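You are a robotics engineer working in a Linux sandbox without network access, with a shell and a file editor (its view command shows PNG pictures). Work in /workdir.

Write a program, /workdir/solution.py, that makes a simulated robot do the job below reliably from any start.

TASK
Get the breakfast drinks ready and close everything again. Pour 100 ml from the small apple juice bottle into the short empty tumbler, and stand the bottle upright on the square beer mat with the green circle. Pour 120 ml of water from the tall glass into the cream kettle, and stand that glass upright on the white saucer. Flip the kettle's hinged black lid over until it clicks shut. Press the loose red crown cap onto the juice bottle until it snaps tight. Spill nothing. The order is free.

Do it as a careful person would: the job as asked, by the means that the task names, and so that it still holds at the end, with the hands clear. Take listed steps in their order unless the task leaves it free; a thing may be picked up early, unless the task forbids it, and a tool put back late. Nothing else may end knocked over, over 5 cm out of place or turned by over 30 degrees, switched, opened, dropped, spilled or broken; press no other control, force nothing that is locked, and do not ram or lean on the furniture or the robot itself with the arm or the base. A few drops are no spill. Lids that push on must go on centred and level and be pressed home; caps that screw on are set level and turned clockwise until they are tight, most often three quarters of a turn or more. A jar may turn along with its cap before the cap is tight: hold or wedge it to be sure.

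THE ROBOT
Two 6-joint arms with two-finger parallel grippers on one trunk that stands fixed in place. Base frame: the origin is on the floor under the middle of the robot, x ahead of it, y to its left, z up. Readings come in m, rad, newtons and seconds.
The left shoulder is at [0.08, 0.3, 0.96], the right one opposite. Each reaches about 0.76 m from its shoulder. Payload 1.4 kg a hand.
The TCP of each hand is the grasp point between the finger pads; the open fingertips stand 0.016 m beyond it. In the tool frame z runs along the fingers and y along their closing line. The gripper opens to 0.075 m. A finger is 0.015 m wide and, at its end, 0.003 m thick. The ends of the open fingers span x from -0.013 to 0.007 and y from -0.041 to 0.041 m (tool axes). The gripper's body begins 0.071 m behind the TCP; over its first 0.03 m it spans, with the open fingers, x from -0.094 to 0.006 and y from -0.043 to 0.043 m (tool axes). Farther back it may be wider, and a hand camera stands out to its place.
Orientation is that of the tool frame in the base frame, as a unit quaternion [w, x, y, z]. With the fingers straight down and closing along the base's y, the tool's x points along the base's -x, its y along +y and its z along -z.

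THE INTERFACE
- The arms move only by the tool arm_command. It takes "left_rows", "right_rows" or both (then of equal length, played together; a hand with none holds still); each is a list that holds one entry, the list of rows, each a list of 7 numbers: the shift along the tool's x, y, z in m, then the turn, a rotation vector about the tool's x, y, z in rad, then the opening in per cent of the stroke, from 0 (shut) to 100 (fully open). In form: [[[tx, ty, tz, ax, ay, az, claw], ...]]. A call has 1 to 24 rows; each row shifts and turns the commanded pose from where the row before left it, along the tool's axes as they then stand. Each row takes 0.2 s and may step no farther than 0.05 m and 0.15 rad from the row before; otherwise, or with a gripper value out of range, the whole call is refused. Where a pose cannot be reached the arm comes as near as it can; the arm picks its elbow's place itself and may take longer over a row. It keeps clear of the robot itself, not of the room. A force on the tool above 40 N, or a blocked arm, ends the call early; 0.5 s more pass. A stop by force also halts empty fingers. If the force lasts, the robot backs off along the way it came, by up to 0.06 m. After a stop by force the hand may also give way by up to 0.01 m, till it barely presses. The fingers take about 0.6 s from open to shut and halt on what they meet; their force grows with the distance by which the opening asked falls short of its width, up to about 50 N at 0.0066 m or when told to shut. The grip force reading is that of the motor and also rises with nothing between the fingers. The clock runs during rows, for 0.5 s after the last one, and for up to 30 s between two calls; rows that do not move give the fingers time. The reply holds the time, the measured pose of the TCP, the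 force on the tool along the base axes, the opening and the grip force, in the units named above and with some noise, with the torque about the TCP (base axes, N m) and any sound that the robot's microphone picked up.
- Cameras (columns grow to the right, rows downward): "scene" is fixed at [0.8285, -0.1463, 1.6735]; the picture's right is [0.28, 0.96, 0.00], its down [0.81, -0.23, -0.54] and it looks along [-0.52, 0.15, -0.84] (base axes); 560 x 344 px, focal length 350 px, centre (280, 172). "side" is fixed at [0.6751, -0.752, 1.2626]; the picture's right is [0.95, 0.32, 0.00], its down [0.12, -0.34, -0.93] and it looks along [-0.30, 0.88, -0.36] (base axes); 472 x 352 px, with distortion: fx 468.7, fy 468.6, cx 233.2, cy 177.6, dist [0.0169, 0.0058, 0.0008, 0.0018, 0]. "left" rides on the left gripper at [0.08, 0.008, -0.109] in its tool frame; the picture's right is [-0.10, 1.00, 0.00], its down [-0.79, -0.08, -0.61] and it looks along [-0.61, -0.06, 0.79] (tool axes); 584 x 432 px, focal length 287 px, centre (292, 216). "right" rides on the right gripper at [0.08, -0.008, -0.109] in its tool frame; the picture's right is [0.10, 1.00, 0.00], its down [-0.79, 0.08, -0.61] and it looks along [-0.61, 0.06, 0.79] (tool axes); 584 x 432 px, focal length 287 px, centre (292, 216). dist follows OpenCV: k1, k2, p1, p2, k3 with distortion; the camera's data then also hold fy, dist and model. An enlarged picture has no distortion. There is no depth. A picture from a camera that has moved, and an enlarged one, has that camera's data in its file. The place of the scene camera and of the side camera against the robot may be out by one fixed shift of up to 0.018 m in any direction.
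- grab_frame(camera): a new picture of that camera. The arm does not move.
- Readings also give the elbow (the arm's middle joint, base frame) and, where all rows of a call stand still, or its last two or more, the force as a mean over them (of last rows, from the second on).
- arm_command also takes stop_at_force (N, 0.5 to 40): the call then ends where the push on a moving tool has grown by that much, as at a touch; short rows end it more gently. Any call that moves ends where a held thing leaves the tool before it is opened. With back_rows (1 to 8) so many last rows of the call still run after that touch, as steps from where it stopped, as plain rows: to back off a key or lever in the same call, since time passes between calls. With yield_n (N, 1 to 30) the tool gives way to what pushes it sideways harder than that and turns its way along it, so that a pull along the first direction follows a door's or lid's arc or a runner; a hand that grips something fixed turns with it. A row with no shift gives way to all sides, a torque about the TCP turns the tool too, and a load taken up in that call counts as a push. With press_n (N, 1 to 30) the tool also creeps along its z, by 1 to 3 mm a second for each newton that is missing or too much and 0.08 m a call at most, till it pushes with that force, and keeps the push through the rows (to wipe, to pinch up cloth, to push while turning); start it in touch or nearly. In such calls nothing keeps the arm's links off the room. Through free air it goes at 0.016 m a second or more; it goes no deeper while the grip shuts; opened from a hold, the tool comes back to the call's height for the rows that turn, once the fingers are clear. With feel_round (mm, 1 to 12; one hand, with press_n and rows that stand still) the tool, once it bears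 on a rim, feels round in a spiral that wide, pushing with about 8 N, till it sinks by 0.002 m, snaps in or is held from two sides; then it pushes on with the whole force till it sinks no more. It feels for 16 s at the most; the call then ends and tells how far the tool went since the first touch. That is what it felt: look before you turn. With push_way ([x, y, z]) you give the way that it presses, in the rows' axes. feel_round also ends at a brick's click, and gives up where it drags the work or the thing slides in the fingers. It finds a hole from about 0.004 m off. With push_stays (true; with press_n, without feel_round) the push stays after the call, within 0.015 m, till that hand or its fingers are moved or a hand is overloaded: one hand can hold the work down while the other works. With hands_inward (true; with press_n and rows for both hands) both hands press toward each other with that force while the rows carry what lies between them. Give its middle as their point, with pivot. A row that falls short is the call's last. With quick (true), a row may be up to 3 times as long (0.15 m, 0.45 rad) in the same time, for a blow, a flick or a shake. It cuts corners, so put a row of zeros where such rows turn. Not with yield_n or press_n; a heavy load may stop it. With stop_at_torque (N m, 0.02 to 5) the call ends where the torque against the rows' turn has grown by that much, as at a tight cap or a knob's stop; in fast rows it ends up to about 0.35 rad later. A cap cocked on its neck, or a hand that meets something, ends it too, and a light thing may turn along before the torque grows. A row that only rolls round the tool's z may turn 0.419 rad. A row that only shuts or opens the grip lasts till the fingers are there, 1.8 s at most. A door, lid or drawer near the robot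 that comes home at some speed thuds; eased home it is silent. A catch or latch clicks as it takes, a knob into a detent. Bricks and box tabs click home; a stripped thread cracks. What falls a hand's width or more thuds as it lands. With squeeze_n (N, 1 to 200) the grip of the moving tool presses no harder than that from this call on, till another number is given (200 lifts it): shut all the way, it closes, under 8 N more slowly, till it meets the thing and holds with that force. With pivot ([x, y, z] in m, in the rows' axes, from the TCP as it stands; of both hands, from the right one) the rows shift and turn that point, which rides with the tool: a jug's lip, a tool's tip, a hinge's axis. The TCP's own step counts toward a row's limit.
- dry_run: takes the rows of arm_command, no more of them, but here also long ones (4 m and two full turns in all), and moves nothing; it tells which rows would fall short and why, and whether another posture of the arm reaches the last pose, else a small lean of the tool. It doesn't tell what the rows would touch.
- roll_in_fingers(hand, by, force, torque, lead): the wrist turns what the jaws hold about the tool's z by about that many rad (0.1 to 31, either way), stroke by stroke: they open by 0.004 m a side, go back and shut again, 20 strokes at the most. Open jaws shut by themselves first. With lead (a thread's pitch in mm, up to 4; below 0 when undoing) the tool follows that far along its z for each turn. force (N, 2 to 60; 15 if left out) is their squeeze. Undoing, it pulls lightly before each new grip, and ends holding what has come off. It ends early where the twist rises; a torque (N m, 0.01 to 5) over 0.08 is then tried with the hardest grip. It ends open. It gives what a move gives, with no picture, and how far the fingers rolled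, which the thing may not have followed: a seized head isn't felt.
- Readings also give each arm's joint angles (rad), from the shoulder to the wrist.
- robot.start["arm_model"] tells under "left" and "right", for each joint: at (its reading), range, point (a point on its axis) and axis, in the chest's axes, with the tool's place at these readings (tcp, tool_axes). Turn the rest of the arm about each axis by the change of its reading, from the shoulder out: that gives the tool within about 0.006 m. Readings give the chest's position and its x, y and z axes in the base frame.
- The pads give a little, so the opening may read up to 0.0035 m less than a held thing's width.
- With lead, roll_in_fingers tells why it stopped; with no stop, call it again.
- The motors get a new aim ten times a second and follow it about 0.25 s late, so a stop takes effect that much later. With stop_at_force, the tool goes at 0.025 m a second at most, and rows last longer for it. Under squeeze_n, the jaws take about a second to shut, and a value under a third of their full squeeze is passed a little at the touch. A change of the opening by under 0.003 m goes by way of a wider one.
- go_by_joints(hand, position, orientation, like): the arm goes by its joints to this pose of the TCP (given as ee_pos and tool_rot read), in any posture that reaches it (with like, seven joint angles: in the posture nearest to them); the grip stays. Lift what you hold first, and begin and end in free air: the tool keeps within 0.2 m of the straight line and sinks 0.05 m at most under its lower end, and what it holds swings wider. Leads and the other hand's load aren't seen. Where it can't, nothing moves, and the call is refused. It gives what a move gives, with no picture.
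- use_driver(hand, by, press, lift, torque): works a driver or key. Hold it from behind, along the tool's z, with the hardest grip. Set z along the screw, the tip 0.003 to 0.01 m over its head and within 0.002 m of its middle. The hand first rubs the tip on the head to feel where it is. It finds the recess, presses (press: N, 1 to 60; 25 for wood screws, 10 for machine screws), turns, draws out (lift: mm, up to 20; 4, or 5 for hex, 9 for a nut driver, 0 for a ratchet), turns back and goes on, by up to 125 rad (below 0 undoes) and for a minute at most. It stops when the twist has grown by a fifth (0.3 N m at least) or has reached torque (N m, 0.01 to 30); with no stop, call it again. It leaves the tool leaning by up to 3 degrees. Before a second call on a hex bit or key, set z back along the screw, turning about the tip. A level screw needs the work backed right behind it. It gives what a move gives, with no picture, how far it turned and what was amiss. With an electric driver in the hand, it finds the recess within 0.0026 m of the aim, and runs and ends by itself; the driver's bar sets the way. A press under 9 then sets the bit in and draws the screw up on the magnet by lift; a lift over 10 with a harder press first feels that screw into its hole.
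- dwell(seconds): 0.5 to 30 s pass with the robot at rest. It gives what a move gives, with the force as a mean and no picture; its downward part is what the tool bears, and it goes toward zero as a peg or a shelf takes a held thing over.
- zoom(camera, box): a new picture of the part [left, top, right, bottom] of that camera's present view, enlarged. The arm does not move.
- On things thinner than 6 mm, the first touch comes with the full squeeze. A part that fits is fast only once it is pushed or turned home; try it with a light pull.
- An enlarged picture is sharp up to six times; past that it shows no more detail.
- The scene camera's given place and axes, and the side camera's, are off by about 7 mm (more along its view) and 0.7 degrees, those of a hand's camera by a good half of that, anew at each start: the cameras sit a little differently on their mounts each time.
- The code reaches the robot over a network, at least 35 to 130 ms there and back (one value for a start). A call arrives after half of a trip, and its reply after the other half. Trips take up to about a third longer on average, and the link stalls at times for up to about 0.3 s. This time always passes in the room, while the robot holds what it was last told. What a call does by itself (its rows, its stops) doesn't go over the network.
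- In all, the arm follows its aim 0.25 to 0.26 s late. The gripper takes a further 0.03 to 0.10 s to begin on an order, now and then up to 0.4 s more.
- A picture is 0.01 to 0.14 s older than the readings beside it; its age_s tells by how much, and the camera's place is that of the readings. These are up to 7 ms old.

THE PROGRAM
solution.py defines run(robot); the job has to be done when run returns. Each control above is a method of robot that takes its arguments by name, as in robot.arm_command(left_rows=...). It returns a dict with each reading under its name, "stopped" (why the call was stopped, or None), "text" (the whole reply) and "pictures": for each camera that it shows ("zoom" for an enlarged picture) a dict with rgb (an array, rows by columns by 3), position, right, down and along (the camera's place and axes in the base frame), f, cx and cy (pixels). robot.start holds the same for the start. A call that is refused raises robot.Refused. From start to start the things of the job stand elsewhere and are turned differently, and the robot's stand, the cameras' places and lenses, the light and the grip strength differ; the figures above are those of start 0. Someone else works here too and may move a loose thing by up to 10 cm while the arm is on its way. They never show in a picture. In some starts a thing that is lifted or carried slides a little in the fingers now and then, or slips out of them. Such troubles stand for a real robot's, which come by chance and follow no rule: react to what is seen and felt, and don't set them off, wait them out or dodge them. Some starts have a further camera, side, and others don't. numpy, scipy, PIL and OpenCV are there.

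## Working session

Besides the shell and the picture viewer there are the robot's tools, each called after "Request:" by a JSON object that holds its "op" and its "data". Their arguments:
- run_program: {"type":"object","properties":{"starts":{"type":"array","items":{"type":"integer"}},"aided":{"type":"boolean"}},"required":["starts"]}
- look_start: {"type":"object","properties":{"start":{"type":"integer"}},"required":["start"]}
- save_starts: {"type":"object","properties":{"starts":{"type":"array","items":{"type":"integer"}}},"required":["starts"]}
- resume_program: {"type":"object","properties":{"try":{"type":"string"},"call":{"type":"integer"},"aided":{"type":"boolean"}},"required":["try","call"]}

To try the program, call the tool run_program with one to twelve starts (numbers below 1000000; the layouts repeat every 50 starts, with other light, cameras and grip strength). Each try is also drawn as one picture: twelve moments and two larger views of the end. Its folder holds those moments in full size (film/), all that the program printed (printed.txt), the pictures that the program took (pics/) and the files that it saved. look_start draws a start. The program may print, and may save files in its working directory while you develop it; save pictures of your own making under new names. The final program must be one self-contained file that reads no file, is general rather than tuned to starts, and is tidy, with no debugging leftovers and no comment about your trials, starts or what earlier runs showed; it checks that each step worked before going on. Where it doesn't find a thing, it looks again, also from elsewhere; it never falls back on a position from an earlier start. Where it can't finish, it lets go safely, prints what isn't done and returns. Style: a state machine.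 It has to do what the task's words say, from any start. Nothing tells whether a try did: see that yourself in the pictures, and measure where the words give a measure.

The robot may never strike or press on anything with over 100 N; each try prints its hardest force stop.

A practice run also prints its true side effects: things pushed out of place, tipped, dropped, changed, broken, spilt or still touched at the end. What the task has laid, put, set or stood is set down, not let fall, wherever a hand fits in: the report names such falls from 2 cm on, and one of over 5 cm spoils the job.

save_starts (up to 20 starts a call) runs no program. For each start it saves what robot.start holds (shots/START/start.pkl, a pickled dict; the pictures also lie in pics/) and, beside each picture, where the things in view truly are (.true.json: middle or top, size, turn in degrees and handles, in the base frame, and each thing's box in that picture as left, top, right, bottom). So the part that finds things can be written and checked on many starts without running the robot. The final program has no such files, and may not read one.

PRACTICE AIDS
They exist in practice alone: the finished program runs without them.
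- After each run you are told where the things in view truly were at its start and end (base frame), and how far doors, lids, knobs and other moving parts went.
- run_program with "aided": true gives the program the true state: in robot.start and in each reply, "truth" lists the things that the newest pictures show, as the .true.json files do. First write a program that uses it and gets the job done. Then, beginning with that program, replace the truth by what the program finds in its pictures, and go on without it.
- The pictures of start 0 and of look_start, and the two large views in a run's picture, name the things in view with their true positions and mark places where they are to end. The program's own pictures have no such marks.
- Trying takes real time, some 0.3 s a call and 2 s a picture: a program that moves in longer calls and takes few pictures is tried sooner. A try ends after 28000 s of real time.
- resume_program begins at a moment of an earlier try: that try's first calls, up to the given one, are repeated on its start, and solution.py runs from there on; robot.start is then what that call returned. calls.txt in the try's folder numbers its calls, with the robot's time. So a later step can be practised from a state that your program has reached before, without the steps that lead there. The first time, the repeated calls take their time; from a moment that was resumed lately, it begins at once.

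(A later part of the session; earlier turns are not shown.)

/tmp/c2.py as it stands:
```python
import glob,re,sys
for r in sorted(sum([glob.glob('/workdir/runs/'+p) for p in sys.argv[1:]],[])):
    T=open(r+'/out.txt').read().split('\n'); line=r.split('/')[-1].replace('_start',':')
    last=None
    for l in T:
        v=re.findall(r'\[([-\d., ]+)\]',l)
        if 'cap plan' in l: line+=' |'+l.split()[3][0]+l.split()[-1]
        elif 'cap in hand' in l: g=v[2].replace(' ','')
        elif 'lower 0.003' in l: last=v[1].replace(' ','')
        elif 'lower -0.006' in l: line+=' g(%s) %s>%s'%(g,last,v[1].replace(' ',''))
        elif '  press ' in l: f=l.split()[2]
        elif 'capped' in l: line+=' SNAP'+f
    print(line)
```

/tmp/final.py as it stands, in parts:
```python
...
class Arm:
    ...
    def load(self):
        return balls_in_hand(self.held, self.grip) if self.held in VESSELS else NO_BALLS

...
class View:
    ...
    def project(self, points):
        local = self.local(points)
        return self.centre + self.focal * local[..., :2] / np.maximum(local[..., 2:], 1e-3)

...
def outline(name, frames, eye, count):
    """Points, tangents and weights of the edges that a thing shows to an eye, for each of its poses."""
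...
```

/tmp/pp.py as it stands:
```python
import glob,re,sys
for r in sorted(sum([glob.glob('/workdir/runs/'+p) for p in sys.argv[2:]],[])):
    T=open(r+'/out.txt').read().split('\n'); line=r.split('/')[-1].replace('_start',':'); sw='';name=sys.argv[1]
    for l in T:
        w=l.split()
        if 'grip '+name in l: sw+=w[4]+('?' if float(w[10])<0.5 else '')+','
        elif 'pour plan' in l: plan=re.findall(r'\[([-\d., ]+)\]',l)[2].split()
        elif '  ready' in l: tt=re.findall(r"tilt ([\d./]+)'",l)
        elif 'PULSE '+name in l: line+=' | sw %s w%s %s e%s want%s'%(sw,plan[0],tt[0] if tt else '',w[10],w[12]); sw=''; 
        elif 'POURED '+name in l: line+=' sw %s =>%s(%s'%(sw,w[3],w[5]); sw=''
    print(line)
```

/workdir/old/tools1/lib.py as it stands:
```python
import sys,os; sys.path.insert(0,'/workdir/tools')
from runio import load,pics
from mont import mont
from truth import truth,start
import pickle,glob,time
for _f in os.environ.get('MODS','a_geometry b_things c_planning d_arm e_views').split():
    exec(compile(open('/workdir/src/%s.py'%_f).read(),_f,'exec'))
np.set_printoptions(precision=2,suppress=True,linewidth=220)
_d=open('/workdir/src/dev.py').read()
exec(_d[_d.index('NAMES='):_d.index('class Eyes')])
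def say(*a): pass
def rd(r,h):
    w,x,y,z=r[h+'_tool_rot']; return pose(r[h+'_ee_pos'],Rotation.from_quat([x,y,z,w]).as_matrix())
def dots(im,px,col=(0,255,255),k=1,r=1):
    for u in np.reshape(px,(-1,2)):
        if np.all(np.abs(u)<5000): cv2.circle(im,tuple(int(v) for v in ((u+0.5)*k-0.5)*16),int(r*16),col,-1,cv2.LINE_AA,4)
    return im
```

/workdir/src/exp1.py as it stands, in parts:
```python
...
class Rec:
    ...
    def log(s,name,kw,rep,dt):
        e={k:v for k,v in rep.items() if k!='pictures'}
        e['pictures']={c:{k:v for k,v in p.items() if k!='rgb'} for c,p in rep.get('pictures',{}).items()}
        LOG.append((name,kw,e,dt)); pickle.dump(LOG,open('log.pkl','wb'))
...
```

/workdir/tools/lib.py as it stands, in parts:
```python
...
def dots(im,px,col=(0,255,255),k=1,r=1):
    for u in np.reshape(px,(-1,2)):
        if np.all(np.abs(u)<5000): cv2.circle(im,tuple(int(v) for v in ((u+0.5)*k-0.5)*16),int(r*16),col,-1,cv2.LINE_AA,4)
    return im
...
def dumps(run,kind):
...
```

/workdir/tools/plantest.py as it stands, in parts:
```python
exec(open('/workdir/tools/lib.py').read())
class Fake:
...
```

Request:
{"op": "run_program", "data": {"starts": [218,219,220,221,222,224,226,227,229,231,232,234]}}

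```text
start 218: the program ran to its end; ended at 421 s after 326 calls; force stops 0; side effects: none; picture: runs/063_start218/film.png
truly, at the start (base frame, m): apple juice bottle middle [0.711, 0.077, 0.841], turned -147.0 degrees; whisky tumbler middle [0.739, 0.274, 0.79], turned -124.0 degrees; beer mat middle [0.453, 0.306, 0.747], turned 37.0 degrees; highball glass middle [0.474, 0.08, 0.821], turned 174.0 degrees; kettle middle [0.629, -0.091, 0.844], turned -158.0 degrees; left saucer middle [0.369, -0.196, 0.753], turned -69.0 degrees; kettle lid middle [0.609, -0.099, 1.002], turned to 81.8 degrees (shut 0.0, open 82.0); crown cap middle [0.4, 0.11, 0.75], turned 90.0 degrees; kettle switch middle [0.571, -0.01, 0.768], turned to 0.0 degrees (shut 0.0, open 14.0)
truly, at the end (base frame, m): apple juice bottle middle [0.449, 0.307, 0.843], turned -109.0 degrees; whisky tumbler middle [0.739, 0.274, 0.79], turned -124.0 degrees; beer mat middle [0.453, 0.306, 0.747], turned 37.0 degrees; highball glass middle [0.367, -0.203, 0.828], turned -166.0 degrees; kettle middle [0.629, -0.091, 0.844], turned -158.0 degrees; left saucer middle [0.369, -0.196, 0.753], turned -69.0 degrees; kettle lid middle [0.655, -0.081, 0.945], turned to -0.0 degrees (shut 0.0, open 82.0); crown cap middle [0.449, 0.307, 0.938], turned 119.0 degrees
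truly, parts that move: kettle lid turns from 0 (shut) to 82 (open) degrees: 81.8 at the start, -0 to 81.8 on the way, -0 at the end; kettle switch turns from 0 (shut) to 14 (open) degrees: 0 at the start, 0 to 0 on the way, 0 at the end
All done.
Poured 98 ml of 100 ml into the tumbler.
Poured 118 ml of 120 ml into the kettle.

start 219: the program ran to its end; ended at 357 s after 281 calls; force stops 0; side effects: none; picture: runs/063_start219/film.png
truly, at the start (base frame, m): apple juice bottle middle [0.476, 0.159, 0.841], turned 57.0 degrees; whisky tumbler middle [0.538, 0.264, 0.79], turned -92.0 degrees; beer mat middle [0.275, 0.204, 0.747], turned -55.0 degrees; highball glass middle [0.312, -0.047, 0.821], turned 142.0 degrees; kettle middle [0.563, -0.166, 0.844], turned -14.0 degrees; left saucer middle [0.281, -0.238, 0.753], turned 167.0 degrees; kettle lid middle [0.584, -0.171, 1.002], turned to 81.8 degrees (shut 0.0, open 82.0); kettle switch middle [0.563, -0.266, 0.768], turned to 0.0 degrees (shut 0.0, open 14.0); crown cap middle [0.3, 0.06, 0.75], turned 90.0 degrees; table menu middle [0.77, 0.14, 0.816], turned -90.0 degrees
truly, at the end (base frame, m): apple juice bottle middle [0.277, 0.204, 0.843], turned 78.0 degrees; whisky tumbler middle [0.538, 0.264, 0.79], turned -92.0 degrees; beer mat middle [0.275, 0.204, 0.747], turned -55.0 degrees; highball glass middle [0.28, -0.24, 0.827], turned 127.0 degrees; kettle middle [0.563, -0.166, 0.844], turned -14.0 degrees; left saucer middle [0.281, -0.238, 0.753], turned 167.0 degrees; kettle lid middle [0.535, -0.159, 0.945], turned to -0.0 degrees (shut 0.0, open 82.0); crown cap middle [0.277, 0.204, 0.938], turned 104.0 degrees
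truly, parts that move: kettle lid turns from 0 (shut) to 82 (open) degrees: 81.8 at the start, -0 to 81.8 on the way, -0 at the end; kettle switch turns from 0 (shut) to 14 (open) degrees: 0 at the start, 0 to 0 on the way, 0 at the end
All done.
Poured 101 ml of 100 ml into the tumbler.
Poured 119 ml of 120 ml into the kettle.

start 220: the program ran to its end; ended at 410 s after 296 calls; force stops 0; side effects: none; picture: runs/063_start220/film.png
truly, at the start (base frame, m): apple juice bottle middle [0.451, 0.236, 0.841], turned 87.0 degrees; whisky tumbler middle [0.605, 0.25, 0.79], turned 67.0 degrees; beer mat middle [0.336, 0.315, 0.747], turned -144.0 degrees; highball glass middle [0.48, 0.051, 0.821], turned 131.0 degrees; kettle middle [0.64, -0.093, 0.844], turned -103.0 degrees; left saucer middle [0.323, -0.026, 0.753], turned -5.0 degrees; kettle lid middle [0.636, -0.114, 1.002], turned to 81.8 degrees (shut 0.0, open 82.0); crown cap middle [0.35, 0.11, 0.75], turned 90.0 degrees; kettle switch middle [0.541, -0.095, 0.768], turned to 0.0 degrees (shut 0.0, open 14.0)
truly, at the end (base frame, m): apple juice bottle middle [0.335, 0.314, 0.843], turned 141.0 degrees; whisky tumbler middle [0.605, 0.25, 0.79], turned 67.0 degrees; beer mat middle [0.336, 0.315, 0.747], turned -144.0 degrees; highball glass middle [0.319, -0.025, 0.827], turned 117.0 degrees; kettle middle [0.64, -0.093, 0.844], turned -103.0 degrees; left saucer middle [0.323, -0.026, 0.753], turned -5.0 degrees; kettle lid middle [0.647, -0.065, 0.945], turned to -0.0 degrees (shut 0.0, open 82.0); crown cap middle [0.335, 0.314, 0.938], turned -62.0 degrees
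truly, parts that move: kettle lid turns from 0 (shut) to 82 (open) degrees: 81.8 at the start, -0 to 81.8 on the way, -0 at the end; kettle switch turns from 0 (shut) to 14 (open) degrees: 0 at the start, 0 to 0 on the way, 0 at the end
All done.
Poured 101 ml of 100 ml into the tumbler.
Poured 115 ml of 120 ml into the kettle.

start 221: the program ran to its end; ended at 406 s after 297 calls; force stops 0; side effects: none; picture: runs/063_start221/film.png
truly, at the start (base frame, m): apple juice bottle middle [0.623, 0.126, 0.841], turned 3.0 degrees; whisky tumbler middle [0.687, 0.368, 0.79], turned 87.0 degrees; beer mat middle [0.455, 0.225, 0.747], turned -6.0 degrees; highball glass middle [0.547, 0.111, 0.821], turned 92.0 degrees; kettle middle [0.63, -0.093, 0.844], turned -4.0 degrees; left saucer middle [0.269, -0.027, 0.753], turned 104.0 degrees; kettle lid middle [0.652, -0.094, 1.002], turned to 81.8 degrees (shut 0.0, open 82.0); crown cap middle [0.3, 0.16, 0.75], turned 90.0 degrees; kettle switch middle [0.647, -0.191, 0.768], turned to 0.0 degrees (shut 0.0, open 14.0); table menu middle [0.77, 0.24, 0.816], turned -90.0 degrees; salt cellar middle [0.79, 0.12, 0.785], turned 90.0 degrees
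truly, at the end (base frame, m): apple juice bottle middle [0.452, 0.225, 0.843], turned -2.0 degrees; whisky tumbler middle [0.687, 0.368, 0.79], turned 87.0 degrees; beer mat middle [0.455, 0.225, 0.747], turned -6.0 degrees; highball glass middle [0.263, -0.022, 0.827], turned 142.0 degrees; kettle middle [0.63, -0.093, 0.844], turned -4.0 degrees; left saucer middle [0.269, -0.027, 0.753], turned 104.0 degrees; kettle lid middle [0.602, -0.091, 0.945], turned to -0.0 degrees (shut 0.0, open 82.0); crown cap middle [0.452, 0.225, 0.938], turned 119.0 degrees
truly, parts that move: kettle lid turns from 0 (shut) to 82 (open) degrees: 81.8 at the start, -0 to 81.8 on the way, -0 at the end; kettle switch turns from 0 (shut) to 14 (open) degrees: 0 at the start, 0 to 0 on the way, 0 at the end
All done.
Poured 99 ml of 100 ml into the tumbler.
Poured 119 ml of 120 ml into the kettle.

start 222: the program ran to its end; ended at 363 s after 296 calls; force stops 0; side effects: none; picture: runs/063_start222/film.png
truly, at the start (base frame, m): apple juice bottle middle [0.599, 0.096, 0.841], turned -93.0 degrees; whisky tumbler middle [0.614, 0.291, 0.79], turned -16.0 degrees; beer mat middle [0.375, 0.274, 0.747], turned -4.0 degrees; highball glass middle [0.541, 0.181, 0.821], turned -150.0 degrees; kettle middle [0.607, -0.122, 0.844], turned 1.0 degrees; left saucer middle [0.371, -0.098, 0.753], turned -152.0 degrees; kettle lid middle [0.629, -0.121, 1.002], turned to 81.8 degrees (shut 0.0, open 82.0); crown cap middle [0.4, 0.16, 0.75], turned 90.0 degrees; kettle switch middle [0.633, -0.218, 0.768], turned to 0.0 degrees (shut 0.0, open 14.0)
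truly, at the end (base frame, m): apple juice bottle middle [0.379, 0.275, 0.843], turned -111.0 degrees; whisky tumbler middle [0.614, 0.291, 0.79], turned -16.0 degrees; beer mat middle [0.375, 0.274, 0.747], turned -4.0 degrees; highball glass middle [0.37, -0.097, 0.827], turned 176.0 degrees; kettle middle [0.607, -0.122, 0.844], turned 1.0 degrees; left saucer middle [0.371, -0.098, 0.753], turned -152.0 degrees; kettle lid middle [0.579, -0.121, 0.945], turned to -0.0 degrees (shut 0.0, open 82.0); crown cap middle [0.379, 0.275, 0.938], turned 104.0 degrees
truly, parts that move: kettle lid turns from 0 (shut) to 82 (open) degrees: 81.8 at the start, -0 to 81.8 on the way, -0 at the end; kettle switch turns from 0 (shut) to 14 (open) degrees: 0 at the start, 0 to 0 on the way, 0 at the end
All done.
Poured 102 ml of 100 ml into the tumbler.
Poured 123 ml of 120 ml into the kettle.

start 224: the program ran to its end; ended at 577 s after 431 calls; force stops 0; side effects: none; picture: runs/063_start224/film.png
truly, at the start (base frame, m): apple juice bottle middle [0.513, 0.165, 0.841], turned -83.0 degrees; whisky tumbler middle [0.469, 0.264, 0.79], turned -121.0 degrees; beer mat middle [0.321, 0.31, 0.747], turned 6.0 degrees; highball glass middle [0.389, 0.13, 0.821], turned -178.0 degrees; kettle middle [0.499, -0.134, 0.844], turned 41.0 degrees; left saucer middle [0.287, -0.221, 0.753], turned -87.0 degrees; kettle lid middle [0.515, -0.119, 1.002], turned to 81.8 degrees (shut 0.0, open 82.0); kettle switch middle [0.58, -0.191, 0.768], turned to 0.0 degrees (shut 0.0, open 14.0); crown cap middle [0.3, 0.11, 0.75], turned 90.0 degrees; table menu middle [0.77, 0.19, 0.816], turned -90.0 degrees
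truly, at the end (base frame, m): apple juice bottle middle [0.318, 0.316, 0.843], turned -86.0 degrees; whisky tumbler middle [0.541, 0.287, 0.79], turned -123.0 degrees; beer mat middle [0.321, 0.31, 0.747], turned 6.0 degrees; highball glass middle [0.286, -0.229, 0.828], turned -110.0 degrees; kettle middle [0.499, -0.134, 0.844], turned 41.0 degrees; left saucer middle [0.287, -0.221, 0.753], turned -87.0 degrees; kettle lid middle [0.477, -0.152, 0.945], turned to -0.0 degrees (shut 0.0, open 82.0); crown cap middle [0.318, 0.316, 0.938], turned 134.0 degrees
truly, parts that move: kettle lid turns from 0 (shut) to 82 (open) degrees: 81.8 at the start, -0 to 81.8 on the way, -0 at the end; kettle switch turns from 0 (shut) to 14 (open) degrees: 0 at the start, 0 to 0 on the way, 0 at the end
Trouble with the glass: the glass slipped in the fingers
Trouble with the glass: the glass slipped in the fingers
Trouble with the bottle: no room to pour into the tumbler
All done.
Poured 99 ml of 100 ml into the tumbler.
Poured 117 ml of 120 ml into the kettle.

start 226: the program ran to its end; ended at 357 s after 280 calls; force stops 0; side effects: none; picture: runs/063_start226/film.png
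truly, at the start (base frame, m): apple juice bottle middle [0.446, 0.134, 0.841], turned 3.0 degrees; whisky tumbler middle [0.672, 0.265, 0.79], turned 84.0 degrees; beer mat middle [0.385, 0.263, 0.747], turned 76.0 degrees; highball glass middle [0.308, -0.049, 0.821], turned -128.0 degrees; kettle middle [0.538, -0.239, 0.844], turned 176.0 degrees; left saucer middle [0.288, -0.168, 0.753], turned 92.0 degrees; kettle lid middle [0.516, -0.237, 1.002], turned to 81.8 degrees (shut 0.0, open 82.0); crown cap middle [0.3, 0.06, 0.75], turned 90.0 degrees; kettle switch middle [0.521, -0.14, 0.768], turned to 0.0 degrees (shut 0.0, open 14.0); table menu middle [0.77, 0.14, 0.816], turned -90.0 degrees
truly, at the end (base frame, m): apple juice bottle middle [0.387, 0.259, 0.843], turned -17.0 degrees; whisky tumbler middle [0.672, 0.265, 0.79], turned 84.0 degrees; beer mat middle [0.385, 0.263, 0.747], turned 75.0 degrees; highball glass middle [0.286, -0.162, 0.827], turned -121.0 degrees; kettle middle [0.538, -0.239, 0.844], turned 176.0 degrees; left saucer middle [0.288, -0.168, 0.753], turned 92.0 degrees; kettle lid middle [0.566, -0.241, 0.945], turned to -0.0 degrees (shut 0.0, open 82.0); crown cap middle [0.387, 0.259, 0.938], turned 159.0 degrees
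truly, parts that move: kettle lid turns from 0 (shut) to 82 (open) degrees: 81.8 at the start, -0 to 81.8 on the way, -0 at the end; kettle switch turns from 0 (shut) to 14 (open) degrees: 0 at the start, 0 to 0 on the way, 0 at the end
All done.
Poured 98 ml of 100 ml into the tumbler.
Poured 117 ml of 120 ml into the kettle.

start 227: the program ran to its end; ended at 462 s after 372 calls; force stops 0; side effects: none; picture: runs/063_start227/film.png
truly, at the start (base frame, m): apple juice bottle middle [0.431, 0.084, 0.841], turned -1.0 degrees; whisky tumbler middle [0.614, 0.213, 0.79], turned 117.0 degrees; beer mat middle [0.326, 0.209, 0.747], turned 7.0 degrees; highball glass middle [0.347, 0.027, 0.821], turned 11.0 degrees; kettle middle [0.576, -0.104, 0.844], turned 131.0 degrees; left saucer middle [0.323, -0.148, 0.753], turned -24.0 degrees; kettle lid middle [0.562, -0.088, 1.002], turned to 81.8 degrees (shut 0.0, open 82.0); crown cap middle [0.3, 0.11, 0.75], turned 90.0 degrees; kettle switch middle [0.634, -0.023, 0.768], turned to 0.0 degrees (shut 0.0, open 14.0); table menu middle [0.77, 0.19, 0.816], turned -90.0 degrees
truly, at the end (base frame, m): apple juice bottle middle [0.325, 0.208, 0.843], turned -33.0 degrees; whisky tumbler middle [0.614, 0.213, 0.79], turned 117.0 degrees; beer mat middle [0.326, 0.209, 0.747], turned 7.0 degrees; highball glass middle [0.328, -0.14, 0.828], turned 41.0 degrees; kettle middle [0.576, -0.104, 0.844], turned 131.0 degrees; left saucer middle [0.323, -0.148, 0.753], turned -24.0 degrees; kettle lid middle [0.594, -0.126, 0.945], turned to -0.0 degrees (shut 0.0, open 82.0); crown cap middle [0.325, 0.208, 0.938], turned 40.0 degrees
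truly, parts that move: kettle lid turns from 0 (shut) to 82 (open) degrees: 81.8 at the start, -0 to 81.8 on the way, -0 at the end; kettle switch turns from 0 (shut) to 14 (open) degrees: 0 at the start, 0 to 0 on the way, 0 at the end
All done.
Poured 102 ml of 100 ml into the tumbler.
Poured 122 ml of 120 ml into the kettle.

start 229: the program ran to its end; ended at 421 s after 316 calls; force stops 0; side effects: none; picture: runs/063_start229/film.png
truly, at the start (base frame, m): apple juice bottle middle [0.602, 0.188, 0.841], turned -169.0 degrees; whisky tumbler middle [0.553, 0.284, 0.79], turned 91.0 degrees; beer mat middle [0.402, 0.234, 0.747], turned 163.0 degrees; highball glass middle [0.62, -0.028, 0.821], turned -14.0 degrees; kettle middle [0.561, -0.178, 0.844], turned 176.0 degrees; left saucer middle [0.31, -0.232, 0.753], turned 84.0 degrees; kettle lid middle [0.539, -0.176, 1.002], turned to 81.8 degrees (shut 0.0, open 82.0); crown cap middle [0.35, 0.06, 0.75], turned 90.0 degrees; kettle switch middle [0.544, -0.079, 0.768], turned to 0.0 degrees (shut 0.0, open 14.0)
truly, at the end (base frame, m): apple juice bottle middle [0.398, 0.234, 0.843], turned -180.0 degrees; whisky tumbler middle [0.553, 0.284, 0.79], turned 91.0 degrees; beer mat middle [0.402, 0.234, 0.747], turned 163.0 degrees; highball glass middle [0.315, -0.234, 0.827], turned 42.0 degrees; kettle middle [0.561, -0.178, 0.844], turned 176.0 degrees; left saucer middle [0.31, -0.232, 0.753], turned 84.0 degrees; kettle lid middle [0.589, -0.18, 0.945], turned to -0.0 degrees (shut 0.0, open 82.0); crown cap middle [0.398, 0.234, 0.938], turned -131.0 degrees
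truly, parts that move: kettle lid turns from 0 (shut) to 82 (open) degrees: 81.8 at the start, -0 to 81.8 on the way, -0 at the end; kettle switch turns from 0 (shut) to 14 (open) degrees: 0 at the start, 0 to 0 on the way, 0 at the end
All done.
Poured 99 ml of 100 ml into the tumbler.
Poured 121 ml of 120 ml into the kettle.

start 231: the program ran to its end; ended at 454 s after 342 calls; force stops 0; side effects: none; picture: runs/063_start231/film.png
truly, at the start (base frame, m): apple juice bottle middle [0.681, 0.274, 0.841], turned -139.0 degrees; whisky tumbler middle [0.603, 0.381, 0.79], turned -20.0 degrees; beer mat middle [0.42, 0.377, 0.747], turned -69.0 degrees; highball glass middle [0.602, 0.08, 0.821], turned 147.0 degrees; kettle middle [0.485, -0.142, 0.844], turned -177.0 degrees; left saucer middle [0.383, 0.036, 0.753], turned -94.0 degrees; kettle lid middle [0.463, -0.144, 1.002], turned to 81.8 degrees (shut 0.0, open 82.0); crown cap middle [0.4, 0.16, 0.75], turned 90.0 degrees; kettle switch middle [0.455, -0.047, 0.768], turned to 0.0 degrees (shut 0.0, open 14.0)
truly, at the end (base frame, m): apple juice bottle middle [0.421, 0.377, 0.843], turned -149.0 degrees; whisky tumbler middle [0.603, 0.381, 0.79], turned -20.0 degrees; beer mat middle [0.42, 0.377, 0.747], turned -70.0 degrees; highball glass middle [0.382, 0.038, 0.827], turned -156.0 degrees; kettle middle [0.485, -0.142, 0.844], turned -177.0 degrees; left saucer middle [0.383, 0.036, 0.753], turned -94.0 degrees; kettle lid middle [0.513, -0.141, 0.945], turned to -0.0 degrees (shut 0.0, open 82.0); crown cap middle [0.421, 0.377, 0.938], turned 155.0 degrees
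truly, parts that move: kettle lid turns from 0 (shut) to 82 (open) degrees: 81.8 at the start, -0 to 81.8 on the way, -0 at the end; kettle switch turns from 0 (shut) to 14 (open) degrees: 0 at the start, 0 to 0 on the way, 0 at the end
Trouble with the glass: the glass slipped in the fingers
All done.
Poured 102 ml of 100 ml into the tumbler.
Poured 138 ml of 120 ml into the kettle.

start 232: the program ran to its end; ended at 399 s after 294 calls; force stops 0; side effects: none; picture: runs/063_start232/film.png
truly, at the start (base frame, m): apple juice bottle middle [0.622, -0.028, 0.841], turned -157.0 degrees; whisky tumbler middle [0.567, 0.254, 0.79], turned 147.0 degrees; beer mat middle [0.379, 0.164, 0.747], turned 97.0 degrees; highball glass middle [0.503, 0.076, 0.821], turned -108.0 degrees; kettle middle [0.593, -0.207, 0.844], turned -78.0 degrees; left saucer middle [0.38, -0.13, 0.753], turned -155.0 degrees; kettle lid middle [0.598, -0.228, 1.002], turned to 81.8 degrees (shut 0.0, open 82.0); kettle switch middle [0.503, -0.25, 0.768], turned to 0.0 degrees (shut 0.0, open 14.0); crown cap middle [0.35, 0.06, 0.75], turned 90.0 degrees
truly, at the end (base frame, m): apple juice bottle middle [0.375, 0.162, 0.843], turned -176.0 degrees; whisky tumbler middle [0.567, 0.254, 0.79], turned 147.0 degrees; beer mat middle [0.379, 0.164, 0.747], turned 96.0 degrees; highball glass middle [0.379, -0.127, 0.827], turned -87.0 degrees; kettle middle [0.593, -0.207, 0.844], turned -78.0 degrees; left saucer middle [0.38, -0.13, 0.753], turned -155.0 degrees; kettle lid middle [0.587, -0.179, 0.945], turned to -0.0 degrees (shut 0.0, open 82.0); crown cap middle [0.375, 0.162, 0.938], turned 133.0 degrees
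truly, parts that move: kettle lid turns from 0 (shut) to 82 (open) degrees: 81.8 at the start, -0 to 81.8 on the way, -0 at the end; kettle switch turns from 0 (shut) to 14 (open) degrees: 0 at the start, 0 to 0 on the way, 0 at the end
All done.
Poured 98 ml of 100 ml into the tumbler.
Poured 123 ml of 120 ml into the kettle.

start 234: the program ran to its end; ended at 412 s after 300 calls; force stops 0; side effects: none; picture: runs/063_start234/film.png
truly, at the start (base frame, m): apple juice bottle middle [0.599, 0.041, 0.841], turned -55.0 degrees; whisky tumbler middle [0.533, 0.316, 0.79], turned -102.0 degrees; beer mat middle [0.392, 0.234, 0.747], turned 153.0 degrees; highball glass middle [0.362, 0.033, 0.821], turned 136.0 degrees; kettle middle [0.595, -0.095, 0.844], turned -178.0 degrees; left saucer middle [0.319, -0.184, 0.753], turned -4.0 degrees; kettle lid middle [0.573, -0.096, 1.002], turned to 81.8 degrees (shut 0.0, open 82.0); crown cap middle [0.35, 0.11, 0.75], turned 90.0 degrees; kettle switch middle [0.568, 0.001, 0.768], turned to 0.0 degrees (shut 0.0, open 14.0); table menu middle [0.82, 0.19, 0.816], turned -90.0 degrees
truly, at the end (base frame, m): apple juice bottle middle [0.392, 0.227, 0.843], turned -75.0 degrees; whisky tumbler middle [0.533, 0.316, 0.79], turned -102.0 degrees; beer mat middle [0.392, 0.234, 0.747], turned 153.0 degrees; highball glass middle [0.316, -0.177, 0.828], turned 151.0 degrees; kettle middle [0.595, -0.095, 0.844], turned -178.0 degrees; left saucer middle [0.319, -0.184, 0.753], turned -4.0 degrees; kettle lid middle [0.623, -0.095, 0.945], turned to -0.0 degrees (shut 0.0, open 82.0); crown cap middle [0.392, 0.227, 0.938], turned -75.0 degrees
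truly, parts that move: kettle lid turns from 0 (shut) to 82 (open) degrees: 81.8 at the start, -0 to 81.8 on the way, -0 at the end; kettle switch turns from 0 (shut) to 14 (open) degrees: 0 at the start, 0 to 0 on the way, 0 at the end
All done.
Poured 104 ml of 100 ml into the tumbler.
Poured 119 ml of 120 ml into the kettle.
```

```bash
cd /workdir && OMP_NUM_THREADS=1 python3 /tmp/pp.py glass '063_*'; grep -h "plan glass" runs/063_*/out.txt | cut -c1-80; grep -n "grip glass\|plan glass\|pour plan\|TROUBLE\|down:\|standing\|ready\|PULSE\|POURED\|CHECKED\|level\|grasp\|REPLY" runs/063_start231/out.txt | cut -c1-170 | sed -n '/plan glass/,$p' | head -40;  OMP_NUM_THREADS=1 python3 /tmp/c2.py '063_*'
```

```text
063:218 | sw 0, w-57.  e0.00 want90.0 sw -2,-2, =>85.1(84.6) | sw  w-56.  e0.05 want29.6 sw 0,-6, =>104.1(114.8) | sw  w-54.  e-0.58 want13.5 sw 0,-6, =>119.6(117.6)
063:219 | sw 0, w19.  e0.00 want90.0 sw 0, =>89.1(90.0) | sw  w19.  e-0.08 want30.9 sw 0, =>118.9(120.0)
063:220 | sw 0?, w91.  e0.00 want90.0 sw -4, =>92.6(79.9) | sw  w88.  e1.16 want23.3 sw -8, =>114.9(110.6)
063:221 | sw 0, w-42.  e0.00 want90.0 sw 0, =>85.6(90.0) | sw  w-42.  e-0.40 want34.4 sw 0, =>117.7(120.0)
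063:222 | sw 0, w31.  e0.00 want90.0 sw 0, =>87.4(90.0) | sw  w31.  e-0.24 want32.6 sw 0, =>122.3(120.0)
063:224 | sw 0, w31.  e0.00 want90.0 sw 0, =>77.0(90.0) | sw 0, w37.  e-1.19 want36.6 sw 0, =>116.6(113.5)
063:226 | sw 0, w84.  e0.00 want90.0 sw 0, =>86.2(90.0) | sw  w84.  e-0.35 want33.8 sw 0, =>117.7(120.0)
063:227 | sw 0, w112.  e0.00 want90.0 sw 0, =>86.3(90.0) | sw  w112.  e-0.34 want33.7 sw 0, =>121.8(120.0)
063:229 | sw 0?, w99.  e0.00 want90.0 sw 0?,0?, =>86.8(90.0) | sw  w99.  e-0.29 want33.2 sw 0?,0?, =>120.6(120.0)
063:231 | sw -6, w-81.  e0.00 want90.0 sw -4,12, =>68.9(95.4) | sw 2, w-80.  e-2.40 want43.5 sw 0, =>139.3(107.9)
063:232 | sw 0, w-106.  e0.00 want90.0 sw 0, =>96.0(90.0) | sw  w-106.  e0.55 want23.9 sw 0, =>124.0(120.0)
063:234 | sw 0, w101.  e0.00 want90.0 sw 0, =>87.4(90.0) | sw  w101.  e-0.23 want32.6 sw 0, =>118.4(120.0)
[48]    plan glass right [22.1] [4.9, 0.0, 109.1] pitch 10
[50]    plan glass left [31.1] [4.9, 0.0, 109.1] pitch 10
[185]    plan glass right [22.3] [4.9, 0.0, 109.1] pitch 10
[48]    plan glass right [21.5] [4.8, 0.0, 93.7] pitch 15
[50]    plan glass left [30.9] [4.9, 0.0, 109.1] pitch 10
[50]    plan glass left [24.6] [4.9, 0.0, 109.1] pitch 10
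[96]    plan glass left [23.4] [4.9, 0.0, 109.1] pitch 10
[154]    plan glass left [23.3] [4.9, 0.0, 109.1] pitch 10
[179]    plan glass right [18.4] [4.5, 0.0, 92.9] pitch 25
[48]    plan glass right [22.6] [4.8, 0.0, 93.7] pitch 15
[196]    plan glass right [17.6] [4.5, 0.0, 92.9] pitch 25
[193]    plan glass right [23.3] [4.9, 0.0, 109.1] pitch 10
[255]    plan glass right [23.0] [4.9, 0.0, 109.1] pitch 10
[48]    plan glass right [29.3] [4.9, 0.0, 109.1] pitch 10
[199]    plan glass right [20.0] [4.7, 0.0, 78.3] pitch 20
183:[193]    plan glass right [23.3] [4.9, 0.0, 109.1] pitch 10
188:[203]    grasp glass width 0.0594 tool err [-0.3, 1.3, -0.8]
194:[209]       grip glass  swing -6 slide 0 q 0.46 seen 0.90 err None
202:[212]    pour plan [21.7] way/turn [-81.  72.] [148.8, 11.9]
208:[219]    before ready: tool err [0.7, -0.7, -0.8] tilt miss -1.05
209:[220]    ready: tool err [0.2, -0.1, 0.2] tilt miss -0.26 true err None
210:[220]    PULSE glass start 54.0 peak 79.07 rows 24 error 0.00 expect 90.0 from 195.1
211:[223]       grip glass  swing -4 slide 0 q 0.43 seen 0.93 err None
212:[225]       level glass  ['scene'] 0.0338 45.1 ml q 0.00 seen 0.00 rival 0.00
221:[230]       grip glass  swing 12 slide 0 q 0.53 seen 0.88 err None
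222:[230] TROUBLE Trouble('the glass slipped in the fingers') 
225:[237]    down: tool err [6.2, 2.9, 39.4] true err None
241:[254]       level glass  ['scene'] 0.0693 126.2 ml q 0.74 seen 1.00 rival 0.67
242:[254]    POURED glass 68.9 (expected 95.4) error now -2.40
243:[254]    standing off by [260.1] true None
247:[255]    plan glass right [23.0] [4.9, 0.0, 109.1] pitch 10
254:[268]    grasp glass width 0.0593 tool err [0.8, 1.6, 0.9]
260:[274]       grip glass  swing 2 slide 0 q 0.70 seen 0.83 err None
268:[277]    pour plan [22.1] way/turn [-80.  72.] [149.5, 3.8]
274:[287]    before ready: tool err [0.6, 1.1, -0.4] tilt miss -0.20
275:[288]    ready: tool err [0.5, -1.1, 1.5] tilt miss -0.16 true err None
276:[288]    PULSE glass start 65.8 peak 83.91 rows 16 error -2.40 expect 43.5 from 126.2
277:[291]       grip glass  swing 0 slide 0 q 0.49 seen 0.91 err None
278:[293]       level glass  ['scene'] 0.0385 55.8 ml q 0.75 seen 1.00 rival 0.32
279:[293]    POURED glass 139.3 (expected 107.9) error now -1.35
288:[298]       grip glass  swing 0 slide 0 q 0.69 seen 0.88 err None
291:[305]    down: tool err [-0.9, 1.7, 1.0] true err None
305:[320]       level glass  ['scene', 'left', 'right'] 0.0398 58.6 ml q 0.76 seen 3.00 rival 0.58
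306:[320]    CHECKED glass 136.48677396215405 was 139.3
307:[320]    standing off by [2.3] true None
324:[330]    REPLY arm_command None ['heard: click']
336:[338]    standing off by [0.2] true None
348:[342]    standing off by [2.3] true None
063:218 |l12 g(-2.3,0.2,18.8) 0.6,-0.1,5.5>1.5,0.4,-1.9 SNAP12
063:219 |l12 g(-1.4,0.4,17.0) -0.1,-0.2,2.9>3.1,-1.1,-0.9 SNAP10
063:220 |l0 g(1.0,-0.2,14.5) 0.2,0.2,2.3>0.3,-0.9,-1.0 SNAP12
063:221 |l12 g(-0.9,-1.4,15.4) -0.2,-0.1,1.3>0.1,-0.3,0.2 SNAP10
063:222 |l12 g(-4.6,0.4,15.6) 0.2,-0.1,4.2>1.0,0.6,1.2 SNAP8
063:224 |l0 g(-1.3,0.4,14.7) -0.3,-0.1,3.2>-0.3,0.2,-1.2 g(-2.5,0.2,14.7) -0.3,0.1,3.0>0.8,0.1,-2.4 g(-2.3,0.2,14.7) 0.5,0.0,3.7>-0.5,0.1,-1.6 SNAP10
063:226 |l0 g(-4.6,0.8,14.5) 0.0,-0.4,3.3>1.4,0.3,-0.6 SNAP16
063:227 |l0 g(-1.1,0.4,16.5) -0.3,-0.1,1.7>0.2,0.6,-1.4 g(-1.5,0.2,16.5) 1.2,-0.2,3.8>-0.1,0.2,-3.4 SNAP10
063:229 |l0 g(-2.6,1.0,13.8) 1.4,-0.2,4.7>0.0,0.3,-3.7 SNAP10
063:231 |l12 g(-3.2,-2.0,16.4) 0.1,-0.3,2.4>1.3,0.4,-3.8 SNAP10
063:232 |l12 g(-7.3,0.4,16.8) -0.3,-0.4,2.0>0.1,0.0,-0.4 SNAP14
063:234 |l0 g(-4.2,1.2,12.2) -0.5,-0.1,2.3>2.5,0.5,1.9 SNAP12
```

```bash
cd /workdir && grep -n "grip glass\|plan glass\|pour plan\|TROUBLE\|down:\|standing\|PULSE\|POURED\|CHECKED\|grasp\|REPLY\|found" runs/063_start224/out.txt | cut -c1-150 | sed -n '/plan glass/,$p' | head -60
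```

```text
30:[50]    plan glass left [24.6] [4.9, 0.0, 109.1] pitch 10
35:[58]    grasp glass width 0.0596 tool err [2.9, 0.0, 1.1]
41:[64]       grip glass  swing 0 slide 0 q 0.66 seen 0.94 err None
49:[67]    pour plan [22.2] way/turn [ 31. -72.] [132.6, -4.7]
57:[75]    PULSE glass start 54.0 peak 79.13 rows 24 error 0.00 expect 90.0 from 194.5
58:[78]       grip glass  swing 0 slide 25 q 0.60 seen 0.81 err None
59:[78] TROUBLE Trouble('the glass slipped in the fingers') 
62:[85]    down: tool err [-8.6, 2.4, -19.0] true err None
75:[95]    POURED glass 77.0 (expected 90.0) error now -1.19
76:[95]    standing off by [367.0] true None
80:[96]    plan glass left [23.4] [4.9, 0.0, 109.1] pitch 10
85:[104]    grasp glass width 0.0588 tool err [1.6, -0.0, 0.3]
91:[110]       grip glass  swing 0 slide 0 q 0.66 seen 0.95 err None
99:[113]    pour plan [22.2] way/turn [ 37. -73.] [128.2, -6.4]
107:[124]    PULSE glass start 65.5 peak 82.83 rows 15 error -1.19 expect 36.6 from 117.5
108:[127]       grip glass  swing 0 slide 25 q 0.55 seen 0.82 err None
109:[127] TROUBLE Trouble('the glass slipped in the fingers') 
112:[135]    down: tool err [-6.3, 4.6, -17.0] true err None
125:[145]    POURED glass 116.6 (expected 113.5) error now -1.04
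129:[154]    CHECKED glass 117.7355252064327 was 116.6
130:[154]    standing off by [376.4] true None
132:[154]    plan glass left [23.3] [4.9, 0.0, 109.1] pitch 10
137:[163]    grasp glass width 0.0597 tool err [2.4, -0.3, 0.1]
143:[169]       grip glass  swing 0 slide 0 q 0.58 seen 0.93 err None
152:[174]       grip glass  swing 2 slide 0 q 0.55 seen 0.88 err None
155:[181]    down: tool err [-0.4, -3.1, 10.6] true err None
167:[189]    standing off by [6.8] true None
184:[200]    REPLY arm_command None ['heard: click']
196:[208]    standing off by [241.2] true None
207:[220]    grasp bottle width 0.0538 tool err [0.6, 0.9, -1.0]
221:[229]    pour plan [32.1] way/turn [-17.  73.] [52.0, 2.5]
228:[236]       found tumbler q 0.71 seen 4.00
236:[240]    pour plan [-827.7] way/turn [126. -87.] [63.0, 7.3]
237:[240] TROUBLE Trouble('no room to pour into the tumbler') 
240:[248]    down: tool err [-1.0, 0.9, -0.0] true err None
252:[256]    standing off by [239.8] true None
263:[268]    grasp bottle width 0.0518 tool err [0.1, 1.1, -0.2]
277:[277]    pour plan [28.3] way/turn [-24.  75.] [44.1, -6.7]
285:[285]    PULSE bottle start 69.3 peak 88.64 rows 22 error 0.00 expect 72.0 from 218.1
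286:[286]    REPLY arm_command stopped in row 22 (right hand): the arm was blocked; the commanded pose is now the measured one ['stopped in row 22 (ri
287:[288]    REPLY arm_command stopped in row 15 (right hand): the arm was blocked; the commanded pose is now the measured one ['stopped in row 15 (ri
290:[292]    POURED bottle 78.8 (expected 72.0) error now 0.46
298:[295]    pour plan [28.3] way/turn [-24.  75.] [44.1, -6.7]
306:[305]    PULSE bottle start 75.7 peak 90.56 rows 11 error 0.46 expect 21.2 from 139.3
309:[310]    POURED bottle 98.8 (expected 100.0) error now 0.39
321:[323]    down: tool err [-0.4, 2.5, 4.6] true err None
336:[340]    CHECKED bottle 98.75530124224048 was 98.8
337:[340]    standing off by [3.9] true None
357:[359]    grasp cap width 0.0281 tool err [1.8, 0.1, 0.4]
414:[418]    REPLY arm_command None ['heard: snap']
428:[427]    standing off by [6.8] true None
440:[431]    standing off by [3.9] true None
```

```bash
cd /workdir && cat > /tmp/g5.py <<'E'
exec(open('/workdir/tools/lib.py').read())
from PIL import Image
ims=[]
for run in sys.argv[1:]:
    T=open('/workdir/runs/%s/out.txt'%run).read().split('\n')
    for e in dumps(run,'grip'):
        if e['name']!='glass': continue
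        v=e['views'][0]; im=v.rgb.copy()
        l=[l for l in T if l.startswith('[%d]'%e['call']) and 'grip glass' in l][0].split()
        p,_,_=outline('glass',e['first'],v.camera[:3,3],48); dots(im,v.project(p),(255,0,0))
        h,w=im.shape[:2]; im=im[:,max(0,w//2-160):w//2+160]; im=cv2.resize(im,(380,408))
        cv2.putText(im,'%s [%d] sw%s sl%s q%s'%(run[9:],e['call'],l[4],l[6],l[8]),(5,20),0,0.55,(0,255,0),2); ims.append(im)
ims+=[ims[0]*0]*(-len(ims)%4)
Image.fromarray(np.vstack([np.hstack(ims[k:k+4]) for k in range(0,len(ims),4)])).save('/workdir/view/m.png')
E
OMP_NUM_THREADS=1 python3 /tmp/g5.py 063_start231 063_start224; python3 - <<'E'
import pickle
for run,a,b,h in (('063_start231',202,240,'right'),('063_start224',57,88,'left')):
    L=[]
    with open('/workdir/runs/%s/log.pkl'%run,'rb') as f:
        while True:
            try: L.append(pickle.load(f))
            except EOFError: break
    print(' '.join('%d:%.1f/%.0f'%(i,1e3*L[i][2][h+'_width'],L[i][2][h+'_finger_force']) for i in range(a,b) if h+'_width' in L[i][2]))
E
```

```text
202:74.8/0 203:59.4/59 204:59.4/59 205:59.4/59 206:59.8/59 207:60.0/59 208:60.0/59 213:60.0/59 215:60.0/59 217:60.0/59 218:60.0/59 219:60.0/59 220:60.0/59 221:59.6/58 222:59.6/58 224:59.6/59 229:59.3/55 231:59.3/55 232:59.3/55 233:59.3/55 234:59.4/55 235:59.4/55 236:59.4/55 237:58.9/55 238:75.1/0 239:75.1/0
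57:74.5/0 58:59.6/55 59:59.6/56 60:59.6/56 61:59.6/56 62:59.6/56 63:59.6/56 68:59.6/56 70:59.6/56 72:59.6/56 73:59.6/56 74:59.6/56 75:59.6/56 76:59.6/56 77:59.6/56 79:59.6/56 80:59.6/56 81:59.6/56 82:59.6/56 83:59.6/56 84:59.6/56 85:59.6/56 86:74.7/0 87:74.7/0
```

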